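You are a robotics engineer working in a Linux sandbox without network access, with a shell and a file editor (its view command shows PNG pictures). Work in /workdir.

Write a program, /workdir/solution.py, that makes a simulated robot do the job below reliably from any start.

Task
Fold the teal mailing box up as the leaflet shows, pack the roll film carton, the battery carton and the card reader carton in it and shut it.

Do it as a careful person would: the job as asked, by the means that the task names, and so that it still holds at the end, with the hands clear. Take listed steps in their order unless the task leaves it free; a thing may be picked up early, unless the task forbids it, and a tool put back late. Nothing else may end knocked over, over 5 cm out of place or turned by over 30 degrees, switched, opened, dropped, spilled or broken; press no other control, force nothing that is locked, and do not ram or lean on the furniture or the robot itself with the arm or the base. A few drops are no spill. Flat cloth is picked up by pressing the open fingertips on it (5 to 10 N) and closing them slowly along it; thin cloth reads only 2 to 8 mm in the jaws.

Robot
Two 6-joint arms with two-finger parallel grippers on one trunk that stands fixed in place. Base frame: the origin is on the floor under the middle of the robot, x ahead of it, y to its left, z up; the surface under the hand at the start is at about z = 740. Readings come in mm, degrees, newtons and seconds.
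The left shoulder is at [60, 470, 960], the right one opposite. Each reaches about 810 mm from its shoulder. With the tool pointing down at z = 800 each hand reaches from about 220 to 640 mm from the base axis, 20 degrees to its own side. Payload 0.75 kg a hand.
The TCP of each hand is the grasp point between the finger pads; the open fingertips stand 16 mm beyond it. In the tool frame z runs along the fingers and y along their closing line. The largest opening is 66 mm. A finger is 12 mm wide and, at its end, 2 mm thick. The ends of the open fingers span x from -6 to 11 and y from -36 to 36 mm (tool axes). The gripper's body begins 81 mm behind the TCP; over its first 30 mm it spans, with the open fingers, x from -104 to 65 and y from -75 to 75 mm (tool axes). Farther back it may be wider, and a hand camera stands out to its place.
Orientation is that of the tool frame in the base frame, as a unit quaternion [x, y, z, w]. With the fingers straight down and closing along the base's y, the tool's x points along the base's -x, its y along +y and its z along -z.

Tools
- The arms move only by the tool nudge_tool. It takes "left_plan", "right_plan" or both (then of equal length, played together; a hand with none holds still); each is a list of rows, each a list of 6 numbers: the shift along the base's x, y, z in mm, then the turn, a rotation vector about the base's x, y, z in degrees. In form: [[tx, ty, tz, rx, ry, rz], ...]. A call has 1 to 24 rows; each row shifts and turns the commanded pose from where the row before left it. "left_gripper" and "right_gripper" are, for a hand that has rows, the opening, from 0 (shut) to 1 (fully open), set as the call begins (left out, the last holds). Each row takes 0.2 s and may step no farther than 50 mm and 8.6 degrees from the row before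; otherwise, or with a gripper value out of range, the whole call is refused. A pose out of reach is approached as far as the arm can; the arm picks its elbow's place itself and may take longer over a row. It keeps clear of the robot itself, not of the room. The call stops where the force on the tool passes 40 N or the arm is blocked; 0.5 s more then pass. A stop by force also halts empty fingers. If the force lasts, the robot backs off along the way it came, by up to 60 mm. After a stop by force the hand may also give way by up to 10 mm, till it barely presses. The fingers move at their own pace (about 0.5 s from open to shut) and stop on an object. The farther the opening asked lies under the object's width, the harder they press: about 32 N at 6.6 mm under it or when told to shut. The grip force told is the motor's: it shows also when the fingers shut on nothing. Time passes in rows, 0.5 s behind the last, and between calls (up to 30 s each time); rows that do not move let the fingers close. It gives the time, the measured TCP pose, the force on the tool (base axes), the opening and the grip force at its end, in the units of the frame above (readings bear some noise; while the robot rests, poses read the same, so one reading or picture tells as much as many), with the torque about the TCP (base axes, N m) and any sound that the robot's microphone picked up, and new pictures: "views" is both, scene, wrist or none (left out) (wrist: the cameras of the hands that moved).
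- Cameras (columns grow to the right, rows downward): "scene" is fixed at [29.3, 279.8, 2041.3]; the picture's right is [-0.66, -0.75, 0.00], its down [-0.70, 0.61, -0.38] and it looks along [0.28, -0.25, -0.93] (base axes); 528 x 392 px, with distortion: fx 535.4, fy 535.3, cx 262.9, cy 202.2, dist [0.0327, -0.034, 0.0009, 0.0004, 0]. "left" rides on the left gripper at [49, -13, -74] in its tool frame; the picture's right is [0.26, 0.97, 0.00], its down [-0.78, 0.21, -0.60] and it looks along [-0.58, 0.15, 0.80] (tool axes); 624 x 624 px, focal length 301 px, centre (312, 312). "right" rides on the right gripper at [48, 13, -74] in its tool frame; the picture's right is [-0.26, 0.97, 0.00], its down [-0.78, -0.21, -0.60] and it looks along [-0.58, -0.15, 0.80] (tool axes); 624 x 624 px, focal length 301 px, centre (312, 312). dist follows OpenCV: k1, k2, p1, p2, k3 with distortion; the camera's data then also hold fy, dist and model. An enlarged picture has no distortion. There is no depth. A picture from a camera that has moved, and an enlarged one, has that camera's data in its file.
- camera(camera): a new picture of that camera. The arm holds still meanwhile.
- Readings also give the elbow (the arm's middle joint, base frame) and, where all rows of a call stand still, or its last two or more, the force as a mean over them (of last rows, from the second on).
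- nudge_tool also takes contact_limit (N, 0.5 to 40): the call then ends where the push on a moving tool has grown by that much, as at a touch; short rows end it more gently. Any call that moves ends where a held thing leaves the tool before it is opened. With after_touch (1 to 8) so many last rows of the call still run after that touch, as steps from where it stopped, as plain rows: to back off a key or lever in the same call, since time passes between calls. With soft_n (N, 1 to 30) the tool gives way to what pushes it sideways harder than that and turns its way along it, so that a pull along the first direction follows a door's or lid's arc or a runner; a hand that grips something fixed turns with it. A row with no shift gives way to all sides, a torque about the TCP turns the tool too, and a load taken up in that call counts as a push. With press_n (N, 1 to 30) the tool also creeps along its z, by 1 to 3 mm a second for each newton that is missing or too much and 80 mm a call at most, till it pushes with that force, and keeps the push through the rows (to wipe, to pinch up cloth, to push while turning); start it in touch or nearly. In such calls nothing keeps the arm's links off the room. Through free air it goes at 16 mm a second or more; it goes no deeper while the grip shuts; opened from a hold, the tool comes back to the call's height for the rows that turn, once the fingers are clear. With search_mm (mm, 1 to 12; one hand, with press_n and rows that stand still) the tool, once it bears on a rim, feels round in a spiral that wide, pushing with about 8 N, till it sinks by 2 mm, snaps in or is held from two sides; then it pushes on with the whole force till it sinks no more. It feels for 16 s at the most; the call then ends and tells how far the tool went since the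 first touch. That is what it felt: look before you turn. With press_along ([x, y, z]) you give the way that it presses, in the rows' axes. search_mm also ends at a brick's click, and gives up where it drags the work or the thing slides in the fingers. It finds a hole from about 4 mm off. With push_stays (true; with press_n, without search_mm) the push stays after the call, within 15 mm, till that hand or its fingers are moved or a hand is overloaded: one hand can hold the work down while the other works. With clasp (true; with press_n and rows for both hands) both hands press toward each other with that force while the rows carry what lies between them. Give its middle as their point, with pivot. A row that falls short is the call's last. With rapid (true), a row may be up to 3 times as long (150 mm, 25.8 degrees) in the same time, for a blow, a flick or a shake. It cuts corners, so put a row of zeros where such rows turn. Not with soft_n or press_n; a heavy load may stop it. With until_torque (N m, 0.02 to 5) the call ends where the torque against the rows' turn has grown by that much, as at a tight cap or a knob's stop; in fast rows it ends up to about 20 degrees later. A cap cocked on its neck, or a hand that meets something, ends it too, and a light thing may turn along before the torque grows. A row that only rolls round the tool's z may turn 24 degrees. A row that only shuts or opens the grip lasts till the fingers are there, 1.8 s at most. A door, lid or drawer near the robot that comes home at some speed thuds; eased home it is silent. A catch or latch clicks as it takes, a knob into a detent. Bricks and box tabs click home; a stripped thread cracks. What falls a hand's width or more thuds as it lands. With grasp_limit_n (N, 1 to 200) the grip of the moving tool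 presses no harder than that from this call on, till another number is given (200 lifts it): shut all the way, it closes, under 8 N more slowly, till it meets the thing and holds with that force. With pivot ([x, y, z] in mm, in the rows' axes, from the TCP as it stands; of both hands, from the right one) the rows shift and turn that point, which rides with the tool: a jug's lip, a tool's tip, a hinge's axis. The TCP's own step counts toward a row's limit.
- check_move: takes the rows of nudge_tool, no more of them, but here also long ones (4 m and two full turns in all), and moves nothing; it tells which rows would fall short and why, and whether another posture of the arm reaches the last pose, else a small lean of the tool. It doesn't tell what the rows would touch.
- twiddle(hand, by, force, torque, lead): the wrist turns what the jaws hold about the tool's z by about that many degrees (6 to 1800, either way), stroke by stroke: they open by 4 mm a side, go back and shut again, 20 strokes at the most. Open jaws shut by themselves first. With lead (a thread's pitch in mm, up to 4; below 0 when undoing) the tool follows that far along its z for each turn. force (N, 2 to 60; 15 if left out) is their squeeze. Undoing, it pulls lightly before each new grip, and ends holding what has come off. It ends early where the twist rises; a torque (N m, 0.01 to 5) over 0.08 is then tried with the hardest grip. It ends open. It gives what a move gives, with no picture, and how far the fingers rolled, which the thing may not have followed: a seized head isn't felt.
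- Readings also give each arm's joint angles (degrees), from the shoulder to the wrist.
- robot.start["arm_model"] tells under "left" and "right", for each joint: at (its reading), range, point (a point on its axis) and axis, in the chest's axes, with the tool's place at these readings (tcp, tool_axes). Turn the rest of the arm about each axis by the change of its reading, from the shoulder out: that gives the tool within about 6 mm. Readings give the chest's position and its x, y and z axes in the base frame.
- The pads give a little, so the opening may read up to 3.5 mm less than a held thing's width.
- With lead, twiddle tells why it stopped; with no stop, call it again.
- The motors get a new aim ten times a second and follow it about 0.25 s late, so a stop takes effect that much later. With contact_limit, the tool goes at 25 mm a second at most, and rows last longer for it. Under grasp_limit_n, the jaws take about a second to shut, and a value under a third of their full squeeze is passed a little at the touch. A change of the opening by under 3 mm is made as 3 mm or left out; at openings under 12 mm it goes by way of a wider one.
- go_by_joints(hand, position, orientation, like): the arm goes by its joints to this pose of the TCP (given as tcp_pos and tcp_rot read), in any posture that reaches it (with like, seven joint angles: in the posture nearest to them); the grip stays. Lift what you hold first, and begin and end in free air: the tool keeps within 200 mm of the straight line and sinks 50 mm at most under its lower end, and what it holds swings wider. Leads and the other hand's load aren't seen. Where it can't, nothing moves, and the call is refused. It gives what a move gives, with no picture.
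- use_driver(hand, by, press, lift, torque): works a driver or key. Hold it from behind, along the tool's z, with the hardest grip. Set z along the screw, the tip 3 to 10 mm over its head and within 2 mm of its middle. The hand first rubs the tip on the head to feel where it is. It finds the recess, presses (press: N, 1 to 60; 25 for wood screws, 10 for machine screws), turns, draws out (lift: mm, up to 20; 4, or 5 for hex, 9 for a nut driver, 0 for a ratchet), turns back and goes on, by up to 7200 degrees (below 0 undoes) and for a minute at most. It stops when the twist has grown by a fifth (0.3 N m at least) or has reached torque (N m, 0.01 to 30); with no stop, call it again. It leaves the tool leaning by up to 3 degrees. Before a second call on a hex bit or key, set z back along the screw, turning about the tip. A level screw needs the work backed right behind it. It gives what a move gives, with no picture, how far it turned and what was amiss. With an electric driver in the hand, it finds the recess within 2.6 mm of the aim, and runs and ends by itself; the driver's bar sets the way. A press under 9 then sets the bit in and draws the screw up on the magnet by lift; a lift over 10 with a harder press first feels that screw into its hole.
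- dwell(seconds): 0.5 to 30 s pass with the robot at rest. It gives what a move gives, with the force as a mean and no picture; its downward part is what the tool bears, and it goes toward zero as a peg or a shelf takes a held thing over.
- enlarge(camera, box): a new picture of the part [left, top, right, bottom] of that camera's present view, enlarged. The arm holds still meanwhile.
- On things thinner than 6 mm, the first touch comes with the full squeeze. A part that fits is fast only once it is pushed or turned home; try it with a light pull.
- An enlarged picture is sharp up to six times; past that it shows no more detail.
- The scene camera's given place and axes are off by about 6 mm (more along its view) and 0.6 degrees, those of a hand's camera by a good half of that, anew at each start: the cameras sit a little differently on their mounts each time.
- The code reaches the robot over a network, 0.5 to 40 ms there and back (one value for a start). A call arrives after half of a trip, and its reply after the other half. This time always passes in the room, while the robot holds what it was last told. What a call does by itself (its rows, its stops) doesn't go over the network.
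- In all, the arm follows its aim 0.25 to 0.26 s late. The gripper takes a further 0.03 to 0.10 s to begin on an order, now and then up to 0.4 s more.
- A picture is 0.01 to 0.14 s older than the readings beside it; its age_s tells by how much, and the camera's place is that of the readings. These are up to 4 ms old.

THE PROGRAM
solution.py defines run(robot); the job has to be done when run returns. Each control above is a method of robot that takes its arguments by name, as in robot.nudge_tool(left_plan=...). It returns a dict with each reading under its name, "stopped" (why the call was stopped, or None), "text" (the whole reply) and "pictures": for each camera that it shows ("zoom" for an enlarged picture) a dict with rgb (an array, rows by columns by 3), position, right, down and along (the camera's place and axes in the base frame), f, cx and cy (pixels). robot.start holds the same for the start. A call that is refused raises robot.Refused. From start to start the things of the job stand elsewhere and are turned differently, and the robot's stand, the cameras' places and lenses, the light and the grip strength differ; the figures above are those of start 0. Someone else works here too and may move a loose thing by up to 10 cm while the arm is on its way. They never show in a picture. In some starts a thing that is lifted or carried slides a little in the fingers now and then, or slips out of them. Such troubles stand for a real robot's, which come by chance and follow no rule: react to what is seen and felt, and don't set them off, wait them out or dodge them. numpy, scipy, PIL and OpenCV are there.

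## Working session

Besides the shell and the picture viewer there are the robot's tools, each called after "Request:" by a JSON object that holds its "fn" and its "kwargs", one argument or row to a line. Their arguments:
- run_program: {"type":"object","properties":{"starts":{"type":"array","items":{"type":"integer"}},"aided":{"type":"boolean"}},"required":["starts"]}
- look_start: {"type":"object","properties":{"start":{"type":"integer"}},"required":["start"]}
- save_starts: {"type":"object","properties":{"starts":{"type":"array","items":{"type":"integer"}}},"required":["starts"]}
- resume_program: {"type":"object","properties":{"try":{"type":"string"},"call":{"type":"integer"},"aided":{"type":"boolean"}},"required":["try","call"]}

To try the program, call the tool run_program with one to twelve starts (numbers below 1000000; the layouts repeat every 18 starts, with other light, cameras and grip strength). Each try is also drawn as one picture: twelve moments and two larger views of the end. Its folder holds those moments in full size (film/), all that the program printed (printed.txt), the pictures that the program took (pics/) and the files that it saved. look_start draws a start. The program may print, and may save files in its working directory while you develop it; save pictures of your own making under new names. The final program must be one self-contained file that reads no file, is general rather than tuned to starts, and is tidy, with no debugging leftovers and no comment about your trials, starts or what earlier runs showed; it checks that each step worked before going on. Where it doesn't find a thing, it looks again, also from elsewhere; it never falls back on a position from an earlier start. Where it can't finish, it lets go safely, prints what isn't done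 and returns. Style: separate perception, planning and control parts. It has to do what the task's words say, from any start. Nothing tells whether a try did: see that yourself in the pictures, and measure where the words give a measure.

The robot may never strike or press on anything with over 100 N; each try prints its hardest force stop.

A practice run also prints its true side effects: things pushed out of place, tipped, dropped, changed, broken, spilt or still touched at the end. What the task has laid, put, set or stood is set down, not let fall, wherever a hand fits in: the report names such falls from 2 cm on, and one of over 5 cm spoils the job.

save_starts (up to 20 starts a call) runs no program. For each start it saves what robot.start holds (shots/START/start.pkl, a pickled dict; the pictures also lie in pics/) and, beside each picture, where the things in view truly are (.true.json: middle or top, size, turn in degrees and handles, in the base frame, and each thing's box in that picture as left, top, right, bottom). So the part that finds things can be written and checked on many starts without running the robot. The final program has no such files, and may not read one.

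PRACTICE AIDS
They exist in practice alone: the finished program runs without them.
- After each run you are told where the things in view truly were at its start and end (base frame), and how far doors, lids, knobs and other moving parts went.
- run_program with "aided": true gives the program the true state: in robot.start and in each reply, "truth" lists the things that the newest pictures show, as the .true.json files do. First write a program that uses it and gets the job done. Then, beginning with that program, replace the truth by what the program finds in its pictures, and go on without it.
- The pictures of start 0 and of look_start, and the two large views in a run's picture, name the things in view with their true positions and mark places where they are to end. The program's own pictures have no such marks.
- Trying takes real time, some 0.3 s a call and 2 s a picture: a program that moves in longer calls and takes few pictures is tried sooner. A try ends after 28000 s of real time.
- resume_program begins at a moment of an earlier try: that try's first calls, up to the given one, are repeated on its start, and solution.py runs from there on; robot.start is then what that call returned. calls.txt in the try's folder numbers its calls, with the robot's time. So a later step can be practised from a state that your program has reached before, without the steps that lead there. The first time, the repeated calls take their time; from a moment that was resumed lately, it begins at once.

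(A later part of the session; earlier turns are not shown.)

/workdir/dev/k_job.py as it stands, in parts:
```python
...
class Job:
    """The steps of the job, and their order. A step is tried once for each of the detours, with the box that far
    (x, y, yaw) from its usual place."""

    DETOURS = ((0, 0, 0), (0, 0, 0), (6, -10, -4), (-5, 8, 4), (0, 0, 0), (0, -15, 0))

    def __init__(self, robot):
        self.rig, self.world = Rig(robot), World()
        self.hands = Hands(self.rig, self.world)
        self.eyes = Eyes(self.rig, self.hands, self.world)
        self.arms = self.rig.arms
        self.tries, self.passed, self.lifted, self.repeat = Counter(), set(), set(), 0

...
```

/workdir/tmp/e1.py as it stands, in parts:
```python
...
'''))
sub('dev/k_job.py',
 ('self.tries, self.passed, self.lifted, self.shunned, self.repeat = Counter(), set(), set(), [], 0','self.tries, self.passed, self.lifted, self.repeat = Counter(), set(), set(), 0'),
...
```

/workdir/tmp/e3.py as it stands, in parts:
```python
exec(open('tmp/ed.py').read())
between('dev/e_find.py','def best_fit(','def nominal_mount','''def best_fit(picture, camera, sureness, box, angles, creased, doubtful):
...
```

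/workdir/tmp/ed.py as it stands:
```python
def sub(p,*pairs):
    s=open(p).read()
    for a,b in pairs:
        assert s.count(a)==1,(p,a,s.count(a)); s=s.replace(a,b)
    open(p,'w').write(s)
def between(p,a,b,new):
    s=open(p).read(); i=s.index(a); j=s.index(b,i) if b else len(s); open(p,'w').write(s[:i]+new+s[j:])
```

```bash
cd /workdir && cat > tmp/e4.py <<'EOF'
exec(open('tmp/ed.py').read())
sub('dev/k_job.py',('(0, 0, 0), (0, -15, 0))','(0, 0, 0), (0, -15, 0), (8, 5, 3), (0, 0, 0))'))
EOF
python3 tmp/e4.py; cat final.sh; ./final.sh; diff old/final_v1.py solution.py | grep -c '^[<>]'; awk 'length>120' solution.py | wc -l; python3 -m pyflakes solution.py 2>&1 | head; sed -n 1,60p solution.py
```

```text
#!/bin/bash
cd /workdir/dev; cat [a-y]_*.py > ../solution.py; python3 -m py_compile ../solution.py; md5sum ../solution.py; wc ../solution.py
11e8909e91d84b81da50b3b137891c85  ../solution.py
  2519  15660 128092 ../solution.py
291
0
python3.13: No module named pyflakes
"""Folds a teal mailing box up from its flat blank, packs three cartons in it and shuts it.

The blank serves as a target to calibrate the arms and the cameras. After that the program repeats one cycle: it
fits a hinged model of the card to a picture, takes the first step of the job that isn't done, slides the box to where
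the hands can do that step, and does it. Card springs back, so most creases are bent farther than they are to stay.

Lengths are in mm, angles in degrees and forces in newtons. Poses are 4 x 4 matrices. The box's frame lies under the
middle of its base, with x toward its right side wall, y toward its lid and z up.
"""

import re
from collections import Counter
from contextlib import suppress
from functools import lru_cache
from itertools import groupby, islice, product, takewhile

import cv2
import numpy as np
from scipy.optimize import least_squares
from scipy.spatial import cKDTree
from scipy.spatial.transform import Rotation

# ----------------------------------------------------------------------------------------------------------------------
# Models: geometry, the arms and the card
# ----------------------------------------------------------------------------------------------------------------------

HANDS = ("left", "right")
EX, EY, EZ = np.eye(3)


class Trouble(Exception):
    """A step could not be done."""


def vec(*values):
    return np.array(values, float)


def unit(v):
    return np.asarray(v, float) / np.linalg.norm(v)


def turn(rotvec):
    """Rotation matrix of a rotation vector in degrees."""
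    x, y, z = np.radians(rotvec)
    angle = np.sqrt(x * x + y * y + z * z)
    if angle < 1e-12:
        return np.eye(3)
    k = np.array([[0, -z, y], [z, 0, -x], [-y, x, 0]]) / angle
    return np.eye(3) + np.sin(angle) * k + (1 - np.cos(angle)) * k @ k


def rotvec(matrix):
    return np.degrees(Rotation.from_matrix(matrix[:3, :3]).as_rotvec())


def pose(position=(0, 0, 0), rotation=None):
    m = np.eye(4)
    m[:3, 3] = position
    if rotation is not None:
```

```bash
cd /workdir && cp solution.py old/final_v2.py && rm -rf old/dev_v2 && cp -r dev old/dev_v2
```

```text
(no output)
```

Request:
{"fn": "run_program", "kwargs": {
  "starts": [48,49,50,51,52,53,54,55,56,57,58,59]
}}

```text
start 48: the program ran to its end; ended at 1360 s after 605 calls; force stops 0; side effects: none; picture: runs/076_start48/film.png
truly, at the start (base frame, mm): teal mailing box middle [436.0, 150.0, 741.0], turned -8.0 degrees; roll film carton middle [417.0, -311.0, 762.0], turned 4.0 degrees; teal mailing box inside top [437.0, 151.0, 743.0], turned -8.0 degrees; battery carton middle [420.0, -226.0, 759.0], turned -5.0 degrees; card reader carton middle [415.0, -141.0, 758.0], turned 3.0 degrees; mail order work board middle [417.0, -226.0, 744.0], turned 0.0 degrees; teal mailing box left front ear middle [311.0, 68.0, 741.0], turned to -0.0 degrees (shut 90.0, open 0.0); teal mailing box left side middle [324.0, 165.0, 741.0], turned to -0.0 degrees (shut 90.0, open 0.0); white plug middle [550.0, -280.0, 745.0], turned -90.0 degrees; teal mailing box front wall middle [423.0, 52.0, 741.0], turned to -0.0 degrees (shut 90.0, open 0.0); green plug middle [547.0, -314.0, 746.0], turned -90.0 degrees; teal mailing box wall top middle [419.0, 23.0, 741.0],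 turned to -0.0 degrees (shut 90.0, open 0.0); teal mailing box inner wall middle [415.0, -7.0, 741.0], turned to -0.0 degrees (shut 90.0, open 0.0); yellow plug middle [539.0, -351.0, 747.0], turned -90.0 degrees; teal mailing box left back ear middle [338.0, 262.0, 741.0], turned to 0.0 degrees (shut 90.0, open 0.0); teal mailing box back wall middle [450.0, 247.0, 741.0], turned to -0.0 degrees (shut 90.0, open 0.0)
truly, at the end (base frame, mm): teal mailing box middle [332.0, 30.0, 741.0], turned -2.0 degrees; yellow plug middle [539.0, -351.0, 747.0], turned -90.0 degrees; mail order work board middle [417.0, -226.0, 744.0], turned 0.0 degrees; green plug middle [547.0, -314.0, 746.0], turned -90.0 degrees; white plug middle [550.0, -280.0, 745.0], turned -90.0 degrees; red plug middle [549.0, 700.0, 746.0], turned -90.0 degrees; blue plug middle [549.0, 660.0, 746.0], turned -90.0 degrees
truly, parts that move: teal mailing box left front ear turns from 90 (shut) to 0 (open) degrees: -0 at the start, -13.6 to 141.9 on the way, 89.6 at the end; teal mailing box left side turns from 90 (shut) to 0 (open) degrees: -0 at the start, -0 to 142 on the way, 89.3 at the end; teal mailing box front wall turns from 90 (shut) to 0 (open) degrees: -0 at the start, -0.4 to 91.2 on the way, 89.5 at the end; teal mailing box wall top turns from 90 (shut) to 0 (open) degrees: -0 at the start, -0 to 89.5 on the way, 89.5 at the end; teal mailing box inner wall turns from 90 (shut) to 0 (open) degrees: -0 at the start, -0 to 122 on the way, 91 at the end; teal mailing box left back ear turns from 90 (shut) to 0 (open) degrees: 0 at the start, -13.6 to 172 on the way, 89.8 at the end; teal mailing box back wall turns from 90 (shut) to 0 (open) degrees: -0 at the start, -1.3 to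 90.5 on the way, 88.6 at the end; teal mailing box right front ear turns from 90 (shut) to 0 (open) degrees: -0 at the start, -9.7 to 144.8 on the way, 89.6 at the end
While lifting the right side wall: the edge has slipped out of the fingers
While lifting the left side wall: the edge has slipped out of the fingers
The box is folded, packed and shut.

start 49: the program ran to its end; ended at 1157 s after 533 calls; force stops 0; side effects: none; picture: runs/076_start49/film.png
truly, at the start (base frame, mm): teal mailing box middle [341.0, 126.0, 741.0], turned -11.0 degrees; roll film carton middle [502.0, -159.0, 762.0], turned 93.0 degrees; teal mailing box inside top [341.0, 128.0, 743.0], turned -11.0 degrees; battery carton middle [417.0, -155.0, 759.0], turned 84.0 degrees; card reader carton middle [332.0, -159.0, 758.0], turned 92.0 degrees; mail order work board middle [417.0, -158.0, 744.0], turned 89.0 degrees; white plug middle [450.0, -280.0, 745.0], turned -90.0 degrees; green plug middle [447.0, -314.0, 746.0], turned -90.0 degrees; yellow plug middle [439.0, -351.0, 747.0], turned -90.0 degrees; teal mailing box inner wall middle [312.0, -29.0, 741.0], turned to -0.0 degrees (shut 90.0, open 0.0); teal mailing box wall top middle [317.0, 0.0, 741.0], turned to -0.0 degrees (shut 90.0, open 0.0); teal mailing box right front ear middle [434.0, 10.0, 741.0], turned to -0.0 degrees (shut 90.0, open 0.0); teal mailing box front wall middle [323.0, 29.0, 741.0], turned to -0.0 degrees (shut 90.0, open 0.0); teal mailing box left side middle [230.0, 147.0, 741.0], turned to -0.0 degrees (shut 90.0, open 0.0); teal mailing box left front ear middle [212.0, 51.0, 741.0], turned to -0.0 degrees (shut 90.0, open 0.0); teal mailing box left back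 ear middle [248.0, 243.0, 741.0], turned to 0.0 degrees (shut 90.0, open 0.0)
truly, at the end (base frame, mm): teal mailing box middle [333.0, 26.0, 741.0], turned -6.0 degrees; teal mailing box inside top [333.0, 27.0, 743.0], turned -6.0 degrees; yellow plug middle [439.0, -351.0, 747.0], turned -90.0 degrees; green plug middle [447.0, -314.0, 746.0], turned -90.0 degrees; white plug middle [450.0, -280.0, 745.0], turned -90.0 degrees; yellow lead middle [620.0, -350.0, 743.0]; mail order work board middle [419.0, -154.0, 744.0], turned 88.0 degrees; teal mailing box left back ear middle [283.0, 100.0, 768.0], turned to 89.5 degrees (shut 90.0, open 0.0); blue lead middle [620.0, 660.0, 743.0]; teal mailing box back wall middle [340.0, 98.0, 768.0], turned to 87.7 degrees (shut 90.0, open 0.0); green lead middle [620.0, -315.0, 743.0]
truly, parts that move: teal mailing box inner wall turns from 90 (shut) to 0 (open) degrees: -0 at the start, -0.1 to 121.3 on the way, 91.1 at the end; teal mailing box wall top turns from 90 (shut) to 0 (open) degrees: -0 at the start, -0 to 90.1 on the way, 89.4 at the end; teal mailing box right front ear turns from 90 (shut) to 0 (open) degrees: -0 at the start, -6.6 to 142.7 on the way, 89.6 at the end; teal mailing box front wall turns from 90 (shut) to 0 (open) degrees: -0 at the start, -0.2 to 92.5 on the way, 89.5 at the end; teal mailing box left side turns from 90 (shut) to 0 (open) degrees: -0 at the start, -0 to 142.2 on the way, 89.5 at the end; teal mailing box left front ear turns from 90 (shut) to 0 (open) degrees: -0 at the start, -13.8 to 143.7 on the way, 89.6 at the end; teal mailing box left back ear turns from 90 (shut) to 0 (open) degrees: 0 at the start, -13.7 to 172 on the way, 89.5 at the end; teal mailing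 box lid flap turns from 90 (shut) to 0 (open) degrees: 0 at the start, 0 to 108.7 on the way, 85 at the end
While lifting the right side wall: the edge has slipped out of the fingers
The box is folded, packed and shut.

start 50: the program ran to its end; ended at 1200 s after 555 calls; force stops 0; side effects: none; picture: runs/076_start50/film.png
truly, at the start (base frame, mm): teal mailing box middle [398.0, 127.0, 741.0], turned 25.0 degrees; roll film carton middle [542.0, -146.0, 762.0], turned 103.0 degrees; teal mailing box inside top [397.0, 129.0, 743.0], turned 25.0 degrees; battery carton middle [457.0, -157.0, 759.0], turned 94.0 degrees; card reader carton middle [374.0, -175.0, 758.0], turned 102.0 degrees; teal mailing box back wall middle [356.0, 216.0, 741.0], turned to -0.0 degrees (shut 90.0, open 0.0); teal mailing box right side middle [500.0, 175.0, 741.0], turned to -0.0 degrees (shut 90.0, open 0.0); teal mailing box left side middle [295.0, 80.0, 741.0], turned to -0.0 degrees (shut 90.0, open 0.0); teal mailing box front wall middle [439.0, 38.0, 741.0], turned to -0.0 degrees (shut 90.0, open 0.0); teal mailing box right back ear middle [459.0, 263.0, 741.0], turned to 0.0 degrees (shut 90.0, open 0.0); teal mailing box left back ear middle [254.0, 168.0, 741.0], turned to 0.0 degrees (shut 90.0, open 0.0); teal mailing box wall top middle [452.0, 11.0, 741.0], turned to -0.0 degrees (shut 90.0, open 0.0); teal mailing box lid middle [317.0, 301.0, 741.0], turned to -0.0 degrees (shut 90.0, open 0.0); teal mailing box right front ear middle [541.0, 86.0, 741.0], turned to -0.0 degrees (shut 90.0, open 0.0); teal mailing box left front ear middle [336.0, -9.0, 741.0], turned to -0.0 degrees (shut 90.0, open 0.0); teal mailing box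 inner wall middle [464.0, -16.0, 741.0], turned to -0.0 degrees (shut 90.0, open 0.0)
truly, at the end (base frame, mm): teal mailing box middle [336.0, 37.0, 741.0], turned 0.0 degrees; teal mailing box inside top [336.0, 38.0, 743.0], turned 0.0 degrees; yellow plug middle [539.0, -351.0, 747.0], turned -90.0 degrees; green plug middle [547.0, -314.0, 746.0], turned -90.0 degrees; blue plug middle [549.0, 660.0, 746.0], turned -90.0 degrees; white plug middle [550.0, -280.0, 745.0], turned -90.0 degrees; red plug middle [549.0, 700.0, 746.0], turned -90.0 degrees; teal mailing box back wall middle [337.0, 109.0, 768.0], turned to 87.6 degrees (shut 90.0, open 0.0); teal mailing box left back ear middle [279.0, 105.0, 768.0], turned to 89.7 degrees (shut 90.0, open 0.0); mail order work board middle [458.0, -160.0, 744.0], turned 99.0 degrees; teal mailing box right back ear middle [394.0, 105.0, 768.0], turned to 89.5 degrees (shut 90.0, open 0.0)
truly, parts that move: teal mailing box back wall turns from 90 (shut) to 0 (open) degrees: -0 at the start, -1.4 to 90.5 on the way, 87.6 at the end; teal mailing box right side turns from 90 (shut) to 0 (open) degrees: -0 at the start, -0 to 138.6 on the way, 89.3 at the end; teal mailing box left side turns from 90 (shut) to 0 (open) degrees: -0 at the start, -0 to 142.3 on the way, 89.3 at the end; teal mailing box front wall turns from 90 (shut) to 0 (open) degrees: -0 at the start, -0.2 to 92 on the way, 89.5 at the end; teal mailing box right back ear turns from 90 (shut) to 0 (open) degrees: 0 at the start, -6.7 to 172 on the way, 89.5 at the end; teal mailing box left back ear turns from 90 (shut) to 0 (open) degrees: 0 at the start, -13.9 to 172 on the way, 89.7 at the end; teal mailing box wall top turns from 90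 (shut) to 0 (open) degrees: -0 at the start, -0 to 89.3 on the way, 89.3 at the end; teal mailing box lid turns from 90 (shut) to 0 (open) degrees: -0 at the start, -0.2 to 92.4 on the way, 92.4 at the end
While lifting the left side wall: the edge has slipped out of the fingers
The box is folded, packed and shut.

start 51: the program ran to its end; ended at 1363 s after 624 calls; force stops 0; side effects: none; picture: runs/076_start51/film.png
truly, at the start (base frame, mm): teal mailing box middle [346.0, 163.0, 741.0], turned -180.0 degrees; roll film carton middle [329.0, -221.0, 762.0], turned -79.0 degrees; teal mailing box inside top [346.0, 161.0, 743.0], turned -180.0 degrees; battery carton middle [414.0, -214.0, 759.0], turned -88.0 degrees; card reader carton middle [498.0, -199.0, 758.0], turned -80.0 degrees; mail order work board middle [413.0, -211.0, 744.0], turned -83.0 degrees; teal mailing box back wall middle [346.0, 64.0, 741.0], turned to -0.0 degrees (shut 90.0, open 0.0); teal mailing box right side middle [232.0, 162.0, 741.0], turned to -0.0 degrees (shut 90.0, open 0.0); teal mailing box front wall middle [345.0, 261.0, 741.0], turned to -0.0 degrees (shut 90.0, open 0.0); teal mailing box right back ear middle [233.0, 64.0, 741.0], turned to 0.0 degrees (shut 90.0, open 0.0); teal mailing box left side middle [459.0, 163.0, 741.0], turned to -0.0 degrees (shut 90.0, open 0.0); teal mailing box wall top middle [345.0, 291.0, 741.0], turned to -0.0 degrees (shut 90.0, open 0.0); white plug middle [500.0, -330.0, 745.0], turned -90.0 degrees; teal mailing box right front ear middle [232.0, 259.0, 741.0], turned to -0.0 degrees (shut 90.0, open 0.0); teal mailing box lid flap middle [348.0, -117.0, 741.0], turned to 0.0 degrees (shut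 90.0, open 0.0); teal mailing box left back ear middle [459.0, 66.0, 741.0], turned to 0.0 degrees (shut 90.0, open 0.0)
truly, at the end (base frame, mm): teal mailing box middle [335.0, 33.0, 741.0], turned 0.0 degrees; teal mailing box inside top [335.0, 34.0, 743.0], turned 0.0 degrees; blue plug middle [500.0, 610.0, 746.0], turned -90.0 degrees; red plug middle [500.0, 650.0, 746.0], turned -90.0 degrees; yellow plug middle [489.0, -401.0, 747.0], turned -90.0 degrees; green plug middle [497.0, -364.0, 746.0], turned -90.0 degrees; white plug middle [500.0, -330.0, 745.0], turned -90.0 degrees; mail order work board middle [414.0, -211.0, 744.0], turned -83.0 degrees; blue lead middle [670.0, 610.0, 743.0]; red lead middle [670.0, 650.0, 743.0]
truly, parts that move: teal mailing box back wall turns from 90 (shut) to 0 (open) degrees: -0 at the start, -1.3 to 90.5 on the way, 87.4 at the end; teal mailing box right side turns from 90 (shut) to 0 (open) degrees: -0 at the start, -0 to 140 on the way, 89.2 at the end; teal mailing box front wall turns from 90 (shut) to 0 (open) degrees: -0 at the start, -0.2 to 93.9 on the way, 89.5 at the end; teal mailing box right back ear turns from 90 (shut) to 0 (open) degrees: 0 at the start, -9.5 to 172 on the way, 89.4 at the end; teal mailing box left side turns from 90 (shut) to 0 (open) degrees: -0 at the start, -0 to 142.7 on the way, 89.2 at the end; teal mailing box wall top turns from 90 (shut) to 0 (open) degrees: -0 at the start, -0 to 89.1 on the way, 89.1 at the end; teal mailing box right front ear turns from 90 (shut) to 0 (open) degrees: -0 at the start, -9.5 to 148.2 on the way, 89.6 at the end; teal mailing box lid flap turns from 90 (shut) to 0 (open) degrees: 0 at the start, 0 to 118 on the way, 86.7 at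 the end
While sliding the box: a pose was out of the right hand's reach
While lifting the right side wall: the edge has slipped out of the fingers
While lifting the right wing: the edge has slipped out of the fingers
The box is folded, packed and shut.

start 52: the program ran to its end; ended at 1166 s after 542 calls; force stops 0; side effects: none; picture: runs/076_start52/film.png
truly, at the start (base frame, mm): teal mailing box middle [400.0, 106.0, 741.0], turned -1.0 degrees; roll film carton middle [549.0, -167.0, 762.0], turned 92.0 degrees; teal mailing box inside top [400.0, 108.0, 743.0], turned -1.0 degrees; battery carton middle [464.0, -161.0, 759.0], turned 83.0 degrees; card reader carton middle [379.0, -163.0, 758.0], turned 91.0 degrees; teal mailing box left side middle [287.0, 108.0, 741.0], turned to -0.0 degrees (shut 90.0, open 0.0); teal mailing box left front ear middle [285.0, 10.0, 741.0], turned to -0.0 degrees (shut 90.0, open 0.0); mail order work board middle [464.0, -164.0, 744.0], turned 88.0 degrees; teal mailing box front wall middle [398.0, 8.0, 741.0], turned to -0.0 degrees (shut 90.0, open 0.0); teal mailing box left back ear middle [289.0, 205.0, 741.0], turned to 0.0 degrees (shut 90.0, open 0.0); teal mailing box wall top middle [398.0, -22.0, 741.0], turned to -0.0 degrees (shut 90.0, open 0.0); teal mailing box inner wall middle [397.0, -52.0, 741.0], turned to -0.0 degrees (shut 90.0, open 0.0); white plug middle [500.0, -330.0, 745.0], turned -90.0 degrees; teal mailing box back wall middle [402.0, 204.0, 741.0], turned to -0.0 degrees (shut 90.0, open 0.0); green plug middle [497.0, -364.0, 746.0], turned -90.0 degrees; yellow plug middle [489.0, -401.0, 747.0], turned -90.0 degrees
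truly, at the end (base frame, mm): teal mailing box middle [338.0, 24.0, 741.0], turned -6.0 degrees; teal mailing box inside top [338.0, 25.0, 743.0], turned -6.0 degrees; yellow plug middle [489.0, -401.0, 747.0], turned -90.0 degrees; blue plug middle [499.0, 610.0, 746.0], turned -90.0 degrees; green plug middle [497.0, -364.0, 746.0], turned -90.0 degrees; white plug middle [500.0, -330.0, 745.0], turned -90.0 degrees; mail order work board middle [464.0, -164.0, 744.0], turned 88.0 degrees; teal mailing box left back ear middle [288.0, 97.0, 768.0], turned to 90.0 degrees (shut 90.0, open 0.0); teal mailing box back wall middle [346.0, 96.0, 768.0], turned to 88.6 degrees (shut 90.0, open 0.0)
truly, parts that move: teal mailing box left side turns from 90 (shut) to 0 (open) degrees: -0 at the start, -0 to 139.9 on the way, 89.2 at the end; teal mailing box left front ear turns from 90 (shut) to 0 (open) degrees: -0 at the start, -9.6 to 142.1 on the way, 89.6 at the end; teal mailing box front wall turns from 90 (shut) to 0 (open) degrees: -0 at the start, -0.3 to 90.8 on the way, 89.5 at the end; teal mailing box left back ear turns from 90 (shut) to 0 (open) degrees: 0 at the start, -9.6 to 172 on the way, 90 at the end; teal mailing box wall top turns from 90 (shut) to 0 (open) degrees: -0 at the start, -0.2 to 89 on the way, 88.9 at the end; teal mailing box inner wall turns from 90 (shut) to 0 (open) degrees: -0 at the start, -0 to 121.2 on the way, 91.5 at the end; teal mailing box back wall turns from 90 (shut) to 0 (open) degrees: -0 at the start, -1.8 to 90.5 on the way, 88.6 at the end; teal mailing box lid flap turns from 90 (shut) to 0 (open) degrees: 0 at the start, 0 to 111.5 on the way, 87.4 at the end
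While lifting the left side wall: the edge has slipped out of the fingers
While lifting the right wing: the edge has slipped out of the fingers
The box is folded, packed and shut.

start 53: the program ran to its end; ended at 1225 s after 567 calls; force stops 0; side effects: none; picture: runs/076_start53/film.png
truly, at the start (base frame, mm): teal mailing box middle [329.0, 125.0, 741.0], turned 13.0 degrees; roll film carton middle [312.0, -198.0, 762.0], turned -84.0 degrees; teal mailing box inside top [329.0, 127.0, 743.0], turned 13.0 degrees; battery carton middle [397.0, -199.0, 759.0], turned -93.0 degrees; card reader carton middle [482.0, -192.0, 758.0], turned -85.0 degrees; mail order work board middle [397.0, -196.0, 744.0], turned -88.0 degrees; teal mailing box left side middle [219.0, 100.0, 741.0], turned to -0.0 degrees (shut 90.0, open 0.0); teal mailing box left front ear middle [241.0, 5.0, 741.0], turned to -0.0 degrees (shut 90.0, open 0.0); teal mailing box front wall middle [351.0, 29.0, 741.0], turned to -0.0 degrees (shut 90.0, open 0.0); teal mailing box wall top middle [357.0, 0.0, 741.0], turned to -0.0 degrees (shut 90.0, open 0.0); teal mailing box inner wall middle [364.0, -29.0, 741.0], turned to -0.0 degrees (shut 90.0, open 0.0); teal mailing box left back ear middle [198.0, 195.0, 741.0], turned to 0.0 degrees (shut 90.0, open 0.0); teal mailing box back wall middle [308.0, 221.0, 741.0], turned to -0.0 degrees (shut 90.0, open 0.0); teal mailing box right side middle [440.0, 150.0, 741.0], turned to -0.0 degrees (shut 90.0, open 0.0); teal mailing box right front ear middle [461.0, 55.0, 741.0], turned to -0.0 degrees (shut 90.0, open 0.0); teal mailing box right back ear middle [418.0, 245.0, 741.0], turned to 0.0 degrees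 (shut 90.0, open 0.0)
truly, at the end (base frame, mm): teal mailing box middle [329.0, 37.0, 741.0], turned -1.0 degrees; teal mailing box inside top [329.0, 39.0, 743.0], turned -1.0 degrees; yellow plug middle [489.0, -401.0, 747.0], turned -90.0 degrees; green plug middle [497.0, -364.0, 746.0], turned -90.0 degrees; blue plug middle [500.0, 610.0, 746.0], turned -90.0 degrees; white plug middle [500.0, -330.0, 745.0], turned -90.0 degrees; red plug middle [500.0, 650.0, 746.0], turned -90.0 degrees; mail order work board middle [397.0, -196.0, 744.0], turned -88.0 degrees; teal mailing box back wall middle [330.0, 110.0, 768.0], turned to 87.6 degrees (shut 90.0, open 0.0); teal mailing box left back ear middle [272.0, 106.0, 768.0], turned to 89.5 degrees (shut 90.0, open 0.0); teal mailing box right back ear middle [387.0, 105.0, 768.0], turned to 89.5 degrees (shut 90.0, open 0.0)
truly, parts that move: teal mailing box left side turns from 90 (shut) to 0 (open) degrees: -0 at the start, -0 to 141.4 on the way, 89.2 at the end; teal mailing box left front ear turns from 90 (shut) to 0 (open) degrees: -0 at the start, -12.3 to 142.5 on the way, 89.6 at the end; teal mailing box front wall turns from 90 (shut) to 0 (open) degrees: -0 at the start, -0.2 to 91 on the way, 89.5 at the end; teal mailing box wall top turns from 90 (shut) to 0 (open) degrees: -0 at the start, -0.3 to 89.8 on the way, 89 at the end; teal mailing box inner wall turns from 90 (shut) to 0 (open) degrees: -0 at the start, -0.1 to 121.5 on the way, 91.5 at the end; teal mailing box left back ear turns from 90 (shut) to 0 (open) degrees: 0 at the start, -12.3 to 172 on the way, 89.5 at the end; teal mailing box back wall turns from 90 (shut) to 0 (open) degrees: -0 at the start, -1.8 to 90.5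 on the way, 87.6 at the end; teal mailing box right side turns from 90 (shut) to 0 (open) degrees: -0 at the start, -0 to 138.5 on the way, 89.2 at the end
While lifting the right side wall: the edge has slipped out of the fingers
While lifting the right wing: the edge has slipped out of the fingers
The box is folded, packed and shut.

start 54: the program ran to its end; ended at 1234 s after 574 calls; force stops 0; side effects: none; picture: runs/076_start54/film.png
truly, at the start (base frame, mm): teal mailing box middle [409.0, 68.0, 741.0], turned -37.0 degrees; roll film carton middle [421.0, -374.0, 762.0], turned 12.0 degrees; teal mailing box inside top [410.0, 70.0, 743.0], turned -37.0 degrees; battery carton middle [411.0, -289.0, 759.0], turned 3.0 degrees; card reader carton middle [394.0, -206.0, 758.0], turned 11.0 degrees; mail order work board middle [408.0, -290.0, 744.0], turned 8.0 degrees; teal mailing box left front ear middle [260.0, 57.0, 741.0], turned to -0.0 degrees (shut 90.0, open 0.0); teal mailing box front wall middle [351.0, -11.0, 741.0], turned to -0.0 degrees (shut 90.0, open 0.0); teal mailing box wall top middle [333.0, -35.0, 741.0], turned to -0.0 degrees (shut 90.0, open 0.0); teal mailing box inner wall middle [315.0, -58.0, 741.0], turned to -0.0 degrees (shut 90.0, open 0.0); teal mailing box left side middle [318.0, 136.0, 741.0], turned to -0.0 degrees (shut 90.0, open 0.0); white plug middle [550.0, -380.0, 745.0], turned -90.0 degrees; teal mailing box right front ear middle [442.0, -77.0, 741.0], turned to -0.0 degrees (shut 90.0, open 0.0); green plug middle [547.0, -414.0, 746.0], turned -90.0 degrees; yellow plug middle [539.0, -451.0, 747.0], turned -90.0 degrees; teal mailing box right side middle [500.0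, 1.0, 741.0], turned to -0.0 degrees (shut 90.0, open 0.0)
truly, at the end (base frame, mm): teal mailing box middle [332.0, 36.0, 741.0], turned -1.0 degrees; teal mailing box inside top [332.0, 38.0, 743.0], turned -1.0 degrees; mail order work board middle [409.0, -289.0, 744.0], turned 8.0 degrees; yellow plug middle [539.0, -451.0, 747.0], turned -90.0 degrees; green plug middle [547.0, -414.0, 746.0], turned -90.0 degrees; blue plug middle [550.0, 560.0, 746.0], turned -90.0 degrees; white plug middle [550.0, -380.0, 745.0], turned -90.0 degrees; red plug middle [550.0, 600.0, 746.0], turned -90.0 degrees; teal mailing box back wall middle [333.0, 109.0, 768.0], turned to 88.2 degrees (shut 90.0, open 0.0); teal mailing box left back ear middle [275.0, 106.0, 768.0], turned to 89.5 degrees (shut 90.0, open 0.0); teal mailing box right back ear middle [390.0, 103.0, 768.0], turned to 91.3 degrees (shut 90.0, open 0.0)
truly, parts that move: teal mailing box left front ear turns from 90 (shut) to 0 (open) degrees: -0 at the start, -12.5 to 141.6 on the way, 89.6 at the end; teal mailing box front wall turns from 90 (shut) to 0 (open) degrees: -0 at the start, -0.2 to 91.7 on the way, 89.5 at the end; teal mailing box wall top turns from 90 (shut) to 0 (open) degrees: -0 at the start, -0 to 90.2 on the way, 90.2 at the end; teal mailing box inner wall turns from 90 (shut) to 0 (open) degrees: -0 at the start, -0.1 to 120.4 on the way, 90.2 at the end; teal mailing box left side turns from 90 (shut) to 0 (open) degrees: -0 at the start, -0 to 141.5 on the way, 89.4 at the end; teal mailing box right front ear turns from 90 (shut) to 0 (open) degrees: -0 at the start, -7.2 to 143.3 on the way, 89.6 at the end; teal mailing box right side turns from 90 (shut) to 0 (open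) degrees: -0 at the start, -0 to 138.9 on the way, 89.5 at the end; teal mailing box left lid wing turns from 90 (shut) to 0 (open) degrees: 0 at the start, 0 to 172 on the way, 90.7 at the end
While lifting the left side wall: the edge has slipped out of the fingers
While lifting the right wing: the edge has slipped out of the fingers
While packing the card reader carton: a move was cut short: stopped in row 5 (right hand): the held thing left the tool; the commanded pose is now the measured one
The box is folded, packed and shut.

start 55: the program ran to its end; ended at 1409 s after 604 calls; force stops 1, the hardest at 40 N; side effects: none; picture: runs/076_start55/film.png
truly, at the start (base frame, mm): teal mailing box middle [360.0, 111.0, 741.0], turned -12.0 degrees; roll film carton middle [604.0, -172.0, 762.0], turned 100.0 degrees; teal mailing box inside top [361.0, 112.0, 743.0], turned -12.0 degrees; battery carton middle [519.0, -177.0, 759.0], turned 91.0 degrees; card reader carton middle [435.0, -190.0, 758.0], turned 99.0 degrees; mail order work board middle [519.0, -180.0, 744.0], turned 96.0 degrees; teal mailing box inner wall middle [327.0, -43.0, 741.0], turned to 0.0 degrees (shut 90.0, open 0.0); white plug middle [500.0, -330.0, 745.0], turned -90.0 degrees; green plug middle [497.0, -364.0, 746.0], turned -90.0 degrees; teal mailing box wall top middle [333.0, -14.0, 741.0], turned to -0.0 degrees (shut 90.0, open 0.0); teal mailing box left front ear middle [229.0, 39.0, 741.0], turned to -0.0 degrees (shut 90.0, open 0.0); teal mailing box left side middle [250.0, 135.0, 741.0], turned to -0.0 degrees (shut 90.0, open 0.0); teal mailing box front wall middle [340.0, 15.0, 741.0], turned to -0.0 degrees (shut 90.0, open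 0.0); teal mailing box right front ear middle [450.0, -8.0, 741.0], turned to -0.0 degrees (shut 90.0, open 0.0); yellow plug middle [489.0, -401.0, 747.0], turned -90.0 degrees; teal mailing box left back ear middle [271.0, 230.0, 741.0], turned to 0.0 degrees (shut 90.0, open 0.0)
truly, at the end (base frame, mm): teal mailing box middle [329.0, 40.0, 741.0], turned -1.0 degrees; teal mailing box inside top [329.0, 41.0, 743.0], turned -1.0 degrees; yellow plug middle [489.0, -401.0, 747.0], turned -90.0 degrees; green plug middle [497.0, -364.0, 746.0], turned -90.0 degrees; white plug middle [500.0, -330.0, 745.0], turned -90.0 degrees; mail order work board middle [519.0, -180.0, 744.0], turned 96.0 degrees
truly, parts that move: teal mailing box inner wall turns from 90 (shut) to 0 (open) degrees: 0 at the start, 0 to 123.5 on the way, 91.7 at the end; teal mailing box wall top turns from 90 (shut) to 0 (open) degrees: -0 at the start, -0.4 to 90.3 on the way, 88.8 at the end; teal mailing box left front ear turns from 90 (shut) to 0 (open) degrees: -0 at the start, -11.2 to 141 on the way, 89.6 at the end; teal mailing box left side turns from 90 (shut) to 0 (open) degrees: -0 at the start, -0 to 141 on the way, 89.4 at the end; teal mailing box front wall turns from 90 (shut) to 0 (open) degrees: -0 at the start, -0.2 to 91.8 on the way, 89.5 at the end; teal mailing box right front ear turns from 90 (shut) to 0 (open) degrees: -0 at the start, -7.3 to 142.7 on the way, 89.6 at the end; teal mailing box left back ear turns from 90 (shut) to 0 (open) degrees: 0 at the start, -11.2 to 172 on the way, 91.4 at the end; teal mailing box right side turns from 90 (shut) to 0 (open) degrees: -0 at the start, -0 to 139 on the way, 89.4 at the end
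While lifting the right side wall: the edge has slipped out of the fingers
While squaring the right back ear: a move was cut short: stopped in row 14 (right hand): the force on the tool passed its limit at 40 N (the readings are from after the stop); the commanded pose is now the measured one
The box is folded, packed and shut.

start 56: the program ran to its end; ended at 1163 s after 542 calls; force stops 0; side effects: none; picture: runs/076_start56/film.png
truly, at the start (base frame, mm): teal mailing box middle [366.0, 97.0, 741.0], turned -34.0 degrees; roll film carton middle [409.0, -200.0, 762.0], turned -96.0 degrees; teal mailing box inside top [367.0, 98.0, 743.0], turned -34.0 degrees; battery carton middle [492.0, -218.0, 759.0], turned -105.0 degrees; card reader carton middle [577.0, -229.0, 758.0], turned -97.0 degrees; white plug middle [500.0, -330.0, 745.0], turned -90.0 degrees; green plug middle [497.0, -364.0, 746.0], turned -90.0 degrees; yellow plug middle [489.0, -401.0, 747.0], turned -90.0 degrees; teal mailing box front wall middle [311.0, 15.0, 741.0], turned to -0.0 degrees (shut 90.0, open 0.0); teal mailing box left side middle [272.0, 160.0, 741.0], turned to -0.0 degrees (shut 90.0, open 0.0); mail order work board middle [493.0, -216.0, 744.0], turned -100.0 degrees; teal mailing box wall top middle [294.0, -10.0, 741.0], turned to -0.0 degrees (shut 90.0, open 0.0); teal mailing box back wall middle [421.0, 178.0, 741.0], turned to -0.0 degrees (shut 90.0, open 0.0); teal mailing box left front ear middle [218.0, 79.0, 741.0], turned to -0.0 degrees (shut 90.0, open 0.0); teal mailing box right side middle [460.0, 33.0, 741.0], turned to -0.0 degrees (shut 90.0, open 0.0); teal mailing box inner wall middle [278.0, -34.0,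 741.0], turned to -0.0 degrees (shut 90.0, open 0.0)
truly, at the end (base frame, mm): teal mailing box middle [324.0, 39.0, 741.0], turned -1.0 degrees; teal mailing box inside top [324.0, 41.0, 743.0], turned -1.0 degrees; yellow plug middle [489.0, -401.0, 747.0], turned -90.0 degrees; green plug middle [497.0, -364.0, 746.0], turned -90.0 degrees; blue plug middle [500.0, 610.0, 746.0], turned -90.0 degrees; white plug middle [500.0, -330.0, 745.0], turned -90.0 degrees; mail order work board middle [493.0, -215.0, 744.0], turned -100.0 degrees; teal mailing box back wall middle [325.0, 112.0, 768.0], turned to 87.6 degrees (shut 90.0, open 0.0); teal mailing box left back ear middle [268.0, 109.0, 768.0], turned to 89.5 degrees (shut 90.0, open 0.0); teal mailing box right back ear middle [383.0, 107.0, 768.0], turned to 89.5 degrees (shut 90.0, open 0.0)
truly, parts that move: teal mailing box front wall turns from 90 (shut) to 0 (open) degrees: -0 at the start, -0.2 to 91 on the way, 89.5 at the end; teal mailing box left side turns from 90 (shut) to 0 (open) degrees: -0 at the start, -0 to 140.7 on the way, 89.5 at the end; teal mailing box wall top turns from 90 (shut) to 0 (open) degrees: -0 at the start, -0.3 to 92 on the way, 92 at the end; teal mailing box back wall turns from 90 (shut) to 0 (open) degrees: -0 at the start, -1.6 to 90.6 on the way, 87.6 at the end; teal mailing box left front ear turns from 90 (shut) to 0 (open) degrees: -0 at the start, -10.9 to 141.2 on the way, 89.6 at the end; teal mailing box right side turns from 90 (shut) to 0 (open) degrees: -0 at the start, -0 to 138.6 on the way, 89.5 at the end; teal mailing box inner wall turns from 90 (shut) to 0 (open) degrees: -0 at the start, -0 to 120.8 on the way, 88.5 at the end; teal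 mailing box left lid wing turns from 90 (shut) to 0 (open) degrees: 0 at the start, 0 to 172 on the way, 90.8 at the end
While lifting the right wing: the edge has slipped out of the fingers
The box is folded, packed and shut.

start 57: the program ran to its end; ended at 1188 s after 548 calls; force stops 0; side effects: none; picture: runs/076_start57/film.png
truly, at the start (base frame, mm): teal mailing box middle [429.0, -24.0, 741.0], turned 10.0 degrees; roll film carton middle [544.0, -299.0, 762.0], turned 88.0 degrees; teal mailing box inside top [428.0, -22.0, 743.0], turned 10.0 degrees; battery carton middle [459.0, -287.0, 759.0], turned 79.0 degrees; card reader carton middle [374.0, -284.0, 758.0], turned 87.0 degrees; teal mailing box left back ear middle [301.0, 53.0, 741.0], turned to 0.0 degrees (shut 90.0, open 0.0); teal mailing box left side middle [317.0, -43.0, 741.0], turned to -0.0 degrees (shut 90.0, open 0.0); mail order work board middle [459.0, -291.0, 744.0], turned 84.0 degrees; teal mailing box back wall middle [412.0, 73.0, 741.0], turned to -0.0 degrees (shut 90.0, open 0.0); teal mailing box left front ear middle [334.0, -139.0, 741.0], turned to -0.0 degrees (shut 90.0, open 0.0); teal mailing box left lid wing middle [295.0, 150.0, 741.0], turned to 0.0 degrees (shut 90.0, open 0.0); teal mailing box lid middle [396.0, 165.0, 741.0], turned to 0.0 degrees (shut 90.0, open 0.0); teal mailing box front wall middle [445.0, -121.0, 741.0], turned to -0.0 degrees (shut 90.0, open 0.0); white plug middle [550.0, -430.0, 745.0], turned -90.0 degrees; green plug middle [547.0, -464.0, 746.0], turned -90.0 degrees; teal mailing box inner wall middle [456.0, -179.0, 741.0], turned to -0.0 degrees (shut 90.0, open 0.0)
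truly, at the end (base frame, mm): teal mailing box middle [331.0, 31.0, 741.0], turned -1.0 degrees; teal mailing box inside top [331.0, 33.0, 743.0], turned -1.0 degrees; blue plug middle [550.0, 510.0, 746.0], turned -90.0 degrees; yellow plug middle [539.0, -501.0, 747.0], turned -90.0 degrees; green plug middle [547.0, -464.0, 746.0], turned -90.0 degrees; mail order work board middle [459.0, -290.0, 744.0], turned 84.0 degrees; red plug middle [550.0, 550.0, 746.0], turned -90.0 degrees; white plug middle [550.0, -430.0, 745.0], turned -90.0 degrees; teal mailing box back wall middle [333.0, 104.0, 768.0], turned to 87.6 degrees (shut 90.0, open 0.0); teal mailing box left back ear middle [275.0, 101.0, 768.0], turned to 89.5 degrees (shut 90.0, open 0.0)
truly, parts that move: teal mailing box left back ear turns from 90 (shut) to 0 (open) degrees: 0 at the start, -13.1 to 172 on the way, 89.5 at the end; teal mailing box left side turns from 90 (shut) to 0 (open) degrees: -0 at the start, -0 to 141.8 on the way, 89.3 at the end; teal mailing box back wall turns from 90 (shut) to 0 (open) degrees: -0 at the start, -1.4 to 90.5 on the way, 87.6 at the end; teal mailing box left front ear turns from 90 (shut) to 0 (open) degrees: -0 at the start, -13.1 to 145.5 on the way, 89.6 at the end; teal mailing box left lid wing turns from 90 (shut) to 0 (open) degrees: 0 at the start, 0 to 172 on the way, 90.9 at the end; teal mailing box lid turns from 90 (shut) to 0 (open) degrees: 0 at the start, -0.4 to 92.4 on the way, 92.4 at the end; teal mailing box front wall turns from 90 (shut) to 0 (open) degrees: -0 at the start, -0.2 to 90.9 on the way, 89.5 at the end; teal mailing box inner wall turns from 90 (shut) to 0 (open) degrees: -0 at the start, -0.3 to 123.2 on the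 way, 91.8 at the end
While lifting the right side wall: the edge has slipped out of the fingers
While packing the battery carton: the carton isn't seen under the hand
The box is folded, packed and shut.

start 58: the program ran to its end; ended at 1148 s after 528 calls; force stops 0; side effects: none; picture: runs/076_start58/film.png
truly, at the start (base frame, mm): teal mailing box middle [487.0, 131.0, 741.0], turned 26.0 degrees; roll film carton middle [401.0, -154.0, 762.0], turned -78.0 degrees; teal mailing box inside top [487.0, 133.0, 743.0], turned 26.0 degrees; battery carton middle [485.0, -145.0, 759.0], turned -87.0 degrees; card reader carton middle [569.0, -129.0, 758.0], turned -79.0 degrees; mail order work board middle [485.0, -142.0, 744.0], turned -82.0 degrees; teal mailing box left side middle [386.0, 81.0, 741.0], turned to -0.0 degrees (shut 90.0, open 0.0); teal mailing box left back ear middle [343.0, 168.0, 741.0], turned to 0.0 degrees (shut 90.0, open 0.0); teal mailing box left front ear middle [429.0, -6.0, 741.0], turned to -0.0 degrees (shut 90.0, open 0.0); white plug middle [550.0, -280.0, 745.0], turned -90.0 degrees; teal mailing box back wall middle [444.0, 219.0, 741.0], turned to -0.0 degrees (shut 90.0, open 0.0); teal mailing box left lid wing middle [310.0, 260.0, 741.0], turned to 0.0 degrees (shut 90.0, open 0.0); green plug middle [547.0, -314.0, 746.0], turned -90.0 degrees; yellow plug middle [539.0, -351.0, 747.0], turned -90.0 degrees; teal mailing box front wall middle [531.0, 43.0, 741.0], turned to -0.0 degrees (shut 90.0, open 0.0); teal mailing box lid middle [403.0, 303.0, 741.0], turned to 0.0 degrees (shut 90.0, open 0.0)
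truly, at the end (base frame, mm): teal mailing box middle [332.0, 28.0, 741.0], turned -7.0 degrees; teal mailing box inside top [332.0, 30.0, 743.0], turned -7.0 degrees; yellow plug middle [539.0, -351.0, 747.0], turned -90.0 degrees; blue plug middle [550.0, 660.0, 746.0], turned -90.0 degrees; green plug middle [547.0, -314.0, 746.0], turned -90.0 degrees; white plug middle [550.0, -280.0, 745.0], turned -90.0 degrees; teal mailing box left back ear middle [283.0, 103.0, 768.0], turned to 89.5 degrees (shut 90.0, open 0.0); teal mailing box back wall middle [341.0, 100.0, 768.0], turned to 87.6 degrees (shut 90.0, open 0.0)
truly, parts that move: teal mailing box left side turns from 90 (shut) to 0 (open) degrees: -0 at the start, -0 to 142.3 on the way, 89.5 at the end; teal mailing box left back ear turns from 90 (shut) to 0 (open) degrees: 0 at the start, -14.2 to 172 on the way, 89.5 at the end; teal mailing box left front ear turns from 90 (shut) to 0 (open) degrees: -0 at the start, -14.3 to 142.9 on the way, 89.6 at the end; teal mailing box back wall turns from 90 (shut) to 0 (open) degrees: -0 at the start, -1.2 to 90.5 on the way, 87.6 at the end; teal mailing box left lid wing turns from 90 (shut) to 0 (open) degrees: 0 at the start, 0 to 172 on the way, 91.1 at the end; teal mailing box front wall turns from 90 (shut) to 0 (open) degrees: -0 at the start, -0.2 to 91 on the way, 89.5 at the end; teal mailing box lid turns from 90 (shut) to 0 (open) degrees: 0 at the start, -0.2 to 92.8 on the way, 92.8 at the end; teal mailing box lid flap turns from 90 (shut) to 0 (open) degrees: 0 at the start, 0 to 110.1 on the way, 85.7 at the end
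While lifting the right wing: the edge has slipped out of the fingers
The box is folded, packed and shut.

start 59: the program ran to its end; ended at 1413 s after 634 calls; force stops 1, the hardest at 40 N; side effects: none; picture: runs/076_start59/film.png
truly, at the start (base frame, mm): teal mailing box middle [352.0, 77.0, 741.0], turned -2.0 degrees; roll film carton middle [535.0, -252.0, 762.0], turned 82.0 degrees; teal mailing box inside top [352.0, 79.0, 743.0], turned -2.0 degrees; battery carton middle [453.0, -231.0, 759.0], turned 73.0 degrees; card reader carton middle [369.0, -217.0, 758.0], turned 81.0 degrees; white plug middle [450.0, -380.0, 745.0], turned -90.0 degrees; green plug middle [447.0, -414.0, 746.0], turned -90.0 degrees; mail order work board middle [452.0, -234.0, 744.0], turned 78.0 degrees; yellow plug middle [439.0, -451.0, 747.0], turned -90.0 degrees; teal mailing box front wall middle [348.0, -21.0, 741.0], turned to -0.0 degrees (shut 90.0, open 0.0); teal mailing box back wall middle [356.0, 175.0, 741.0], turned to -0.0 degrees (shut 90.0, open 0.0); teal mailing box left side middle [239.0, 82.0, 741.0], turned to -0.0 degrees (shut 90.0, open 0.0); teal mailing box right side middle [465.0, 72.0, 741.0], turned to -0.0 degrees (shut 90.0, open 0.0); teal mailing box wall top middle [346.0, -51.0, 741.0], turned to -0.0 degrees (shut 90.0, open 0.0); teal mailing box left front ear middle [235.0, -15.0, 741.0], turned to -0.0 degrees (shut 90.0, open 0.0); teal mailing box left back ear middle [243.0, 180.0, 741.0], turned to 0.0 degrees (shut 90.0, open 0.0)
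truly, at the end (base frame, mm): teal mailing box middle [327.0, 30.0, 741.0], turned -2.0 degrees; teal mailing box inside top [327.0, 31.0, 743.0], turned -2.0 degrees; yellow plug middle [439.0, -451.0, 747.0], turned -90.0 degrees; green plug middle [447.0, -414.0, 746.0], turned -90.0 degrees; white plug middle [450.0, -380.0, 745.0], turned -90.0 degrees; mail order work board middle [452.0, -233.0, 744.0], turned 78.0 degrees; yellow lead middle [620.0, -450.0, 743.0]; green lead middle [620.0, -415.0, 743.0]; white lead middle [620.0, -380.0, 743.0]
truly, parts that move: teal mailing box front wall turns from 90 (shut) to 0 (open) degrees: -0 at the start, -0.2 to 91 on the way, 89.5 at the end; teal mailing box back wall turns from 90 (shut) to 0 (open) degrees: -0 at the start, -1.5 to 90.5 on the way, 88.7 at the end; teal mailing box left side turns from 90 (shut) to 0 (open) degrees: -0 at the start, -0 to 142.9 on the way, 89.3 at the end; teal mailing box right side turns from 90 (shut) to 0 (open) degrees: -0 at the start, -0 to 138.9 on the way, 89.3 at the end; teal mailing box wall top turns from 90 (shut) to 0 (open) degrees: -0 at the start, -0.2 to 90.9 on the way, 88.8 at the end; teal mailing box left front ear turns from 90 (shut) to 0 (open) degrees: -0 at the start, -15.9 to 144 on the way, 89.6 at the end; teal mailing box left back ear turns from 90 (shut) to 0 (open) degrees: 0 at the start, -15.9 to 172 on the way, 89.8 at the end; teal mailing box inner wall turns from 90 (shut) to 0 (open) degrees: -0 at the start, -0 to 119.5 on the way, 91.6 at the end
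While lifting the left side wall: a move was cut short: stopped in row 16 (left hand): the force on the tool passed its limit at 40 N (the readings are from after the stop); the commanded pose is now the measured one
While lifting the left wing: the edge has slipped out of the fingers
While lifting the lid flap: the edge has slipped out of the fingers
While packing the roll film carton: a finger has landed on something
The box is folded, packed and shut.
```

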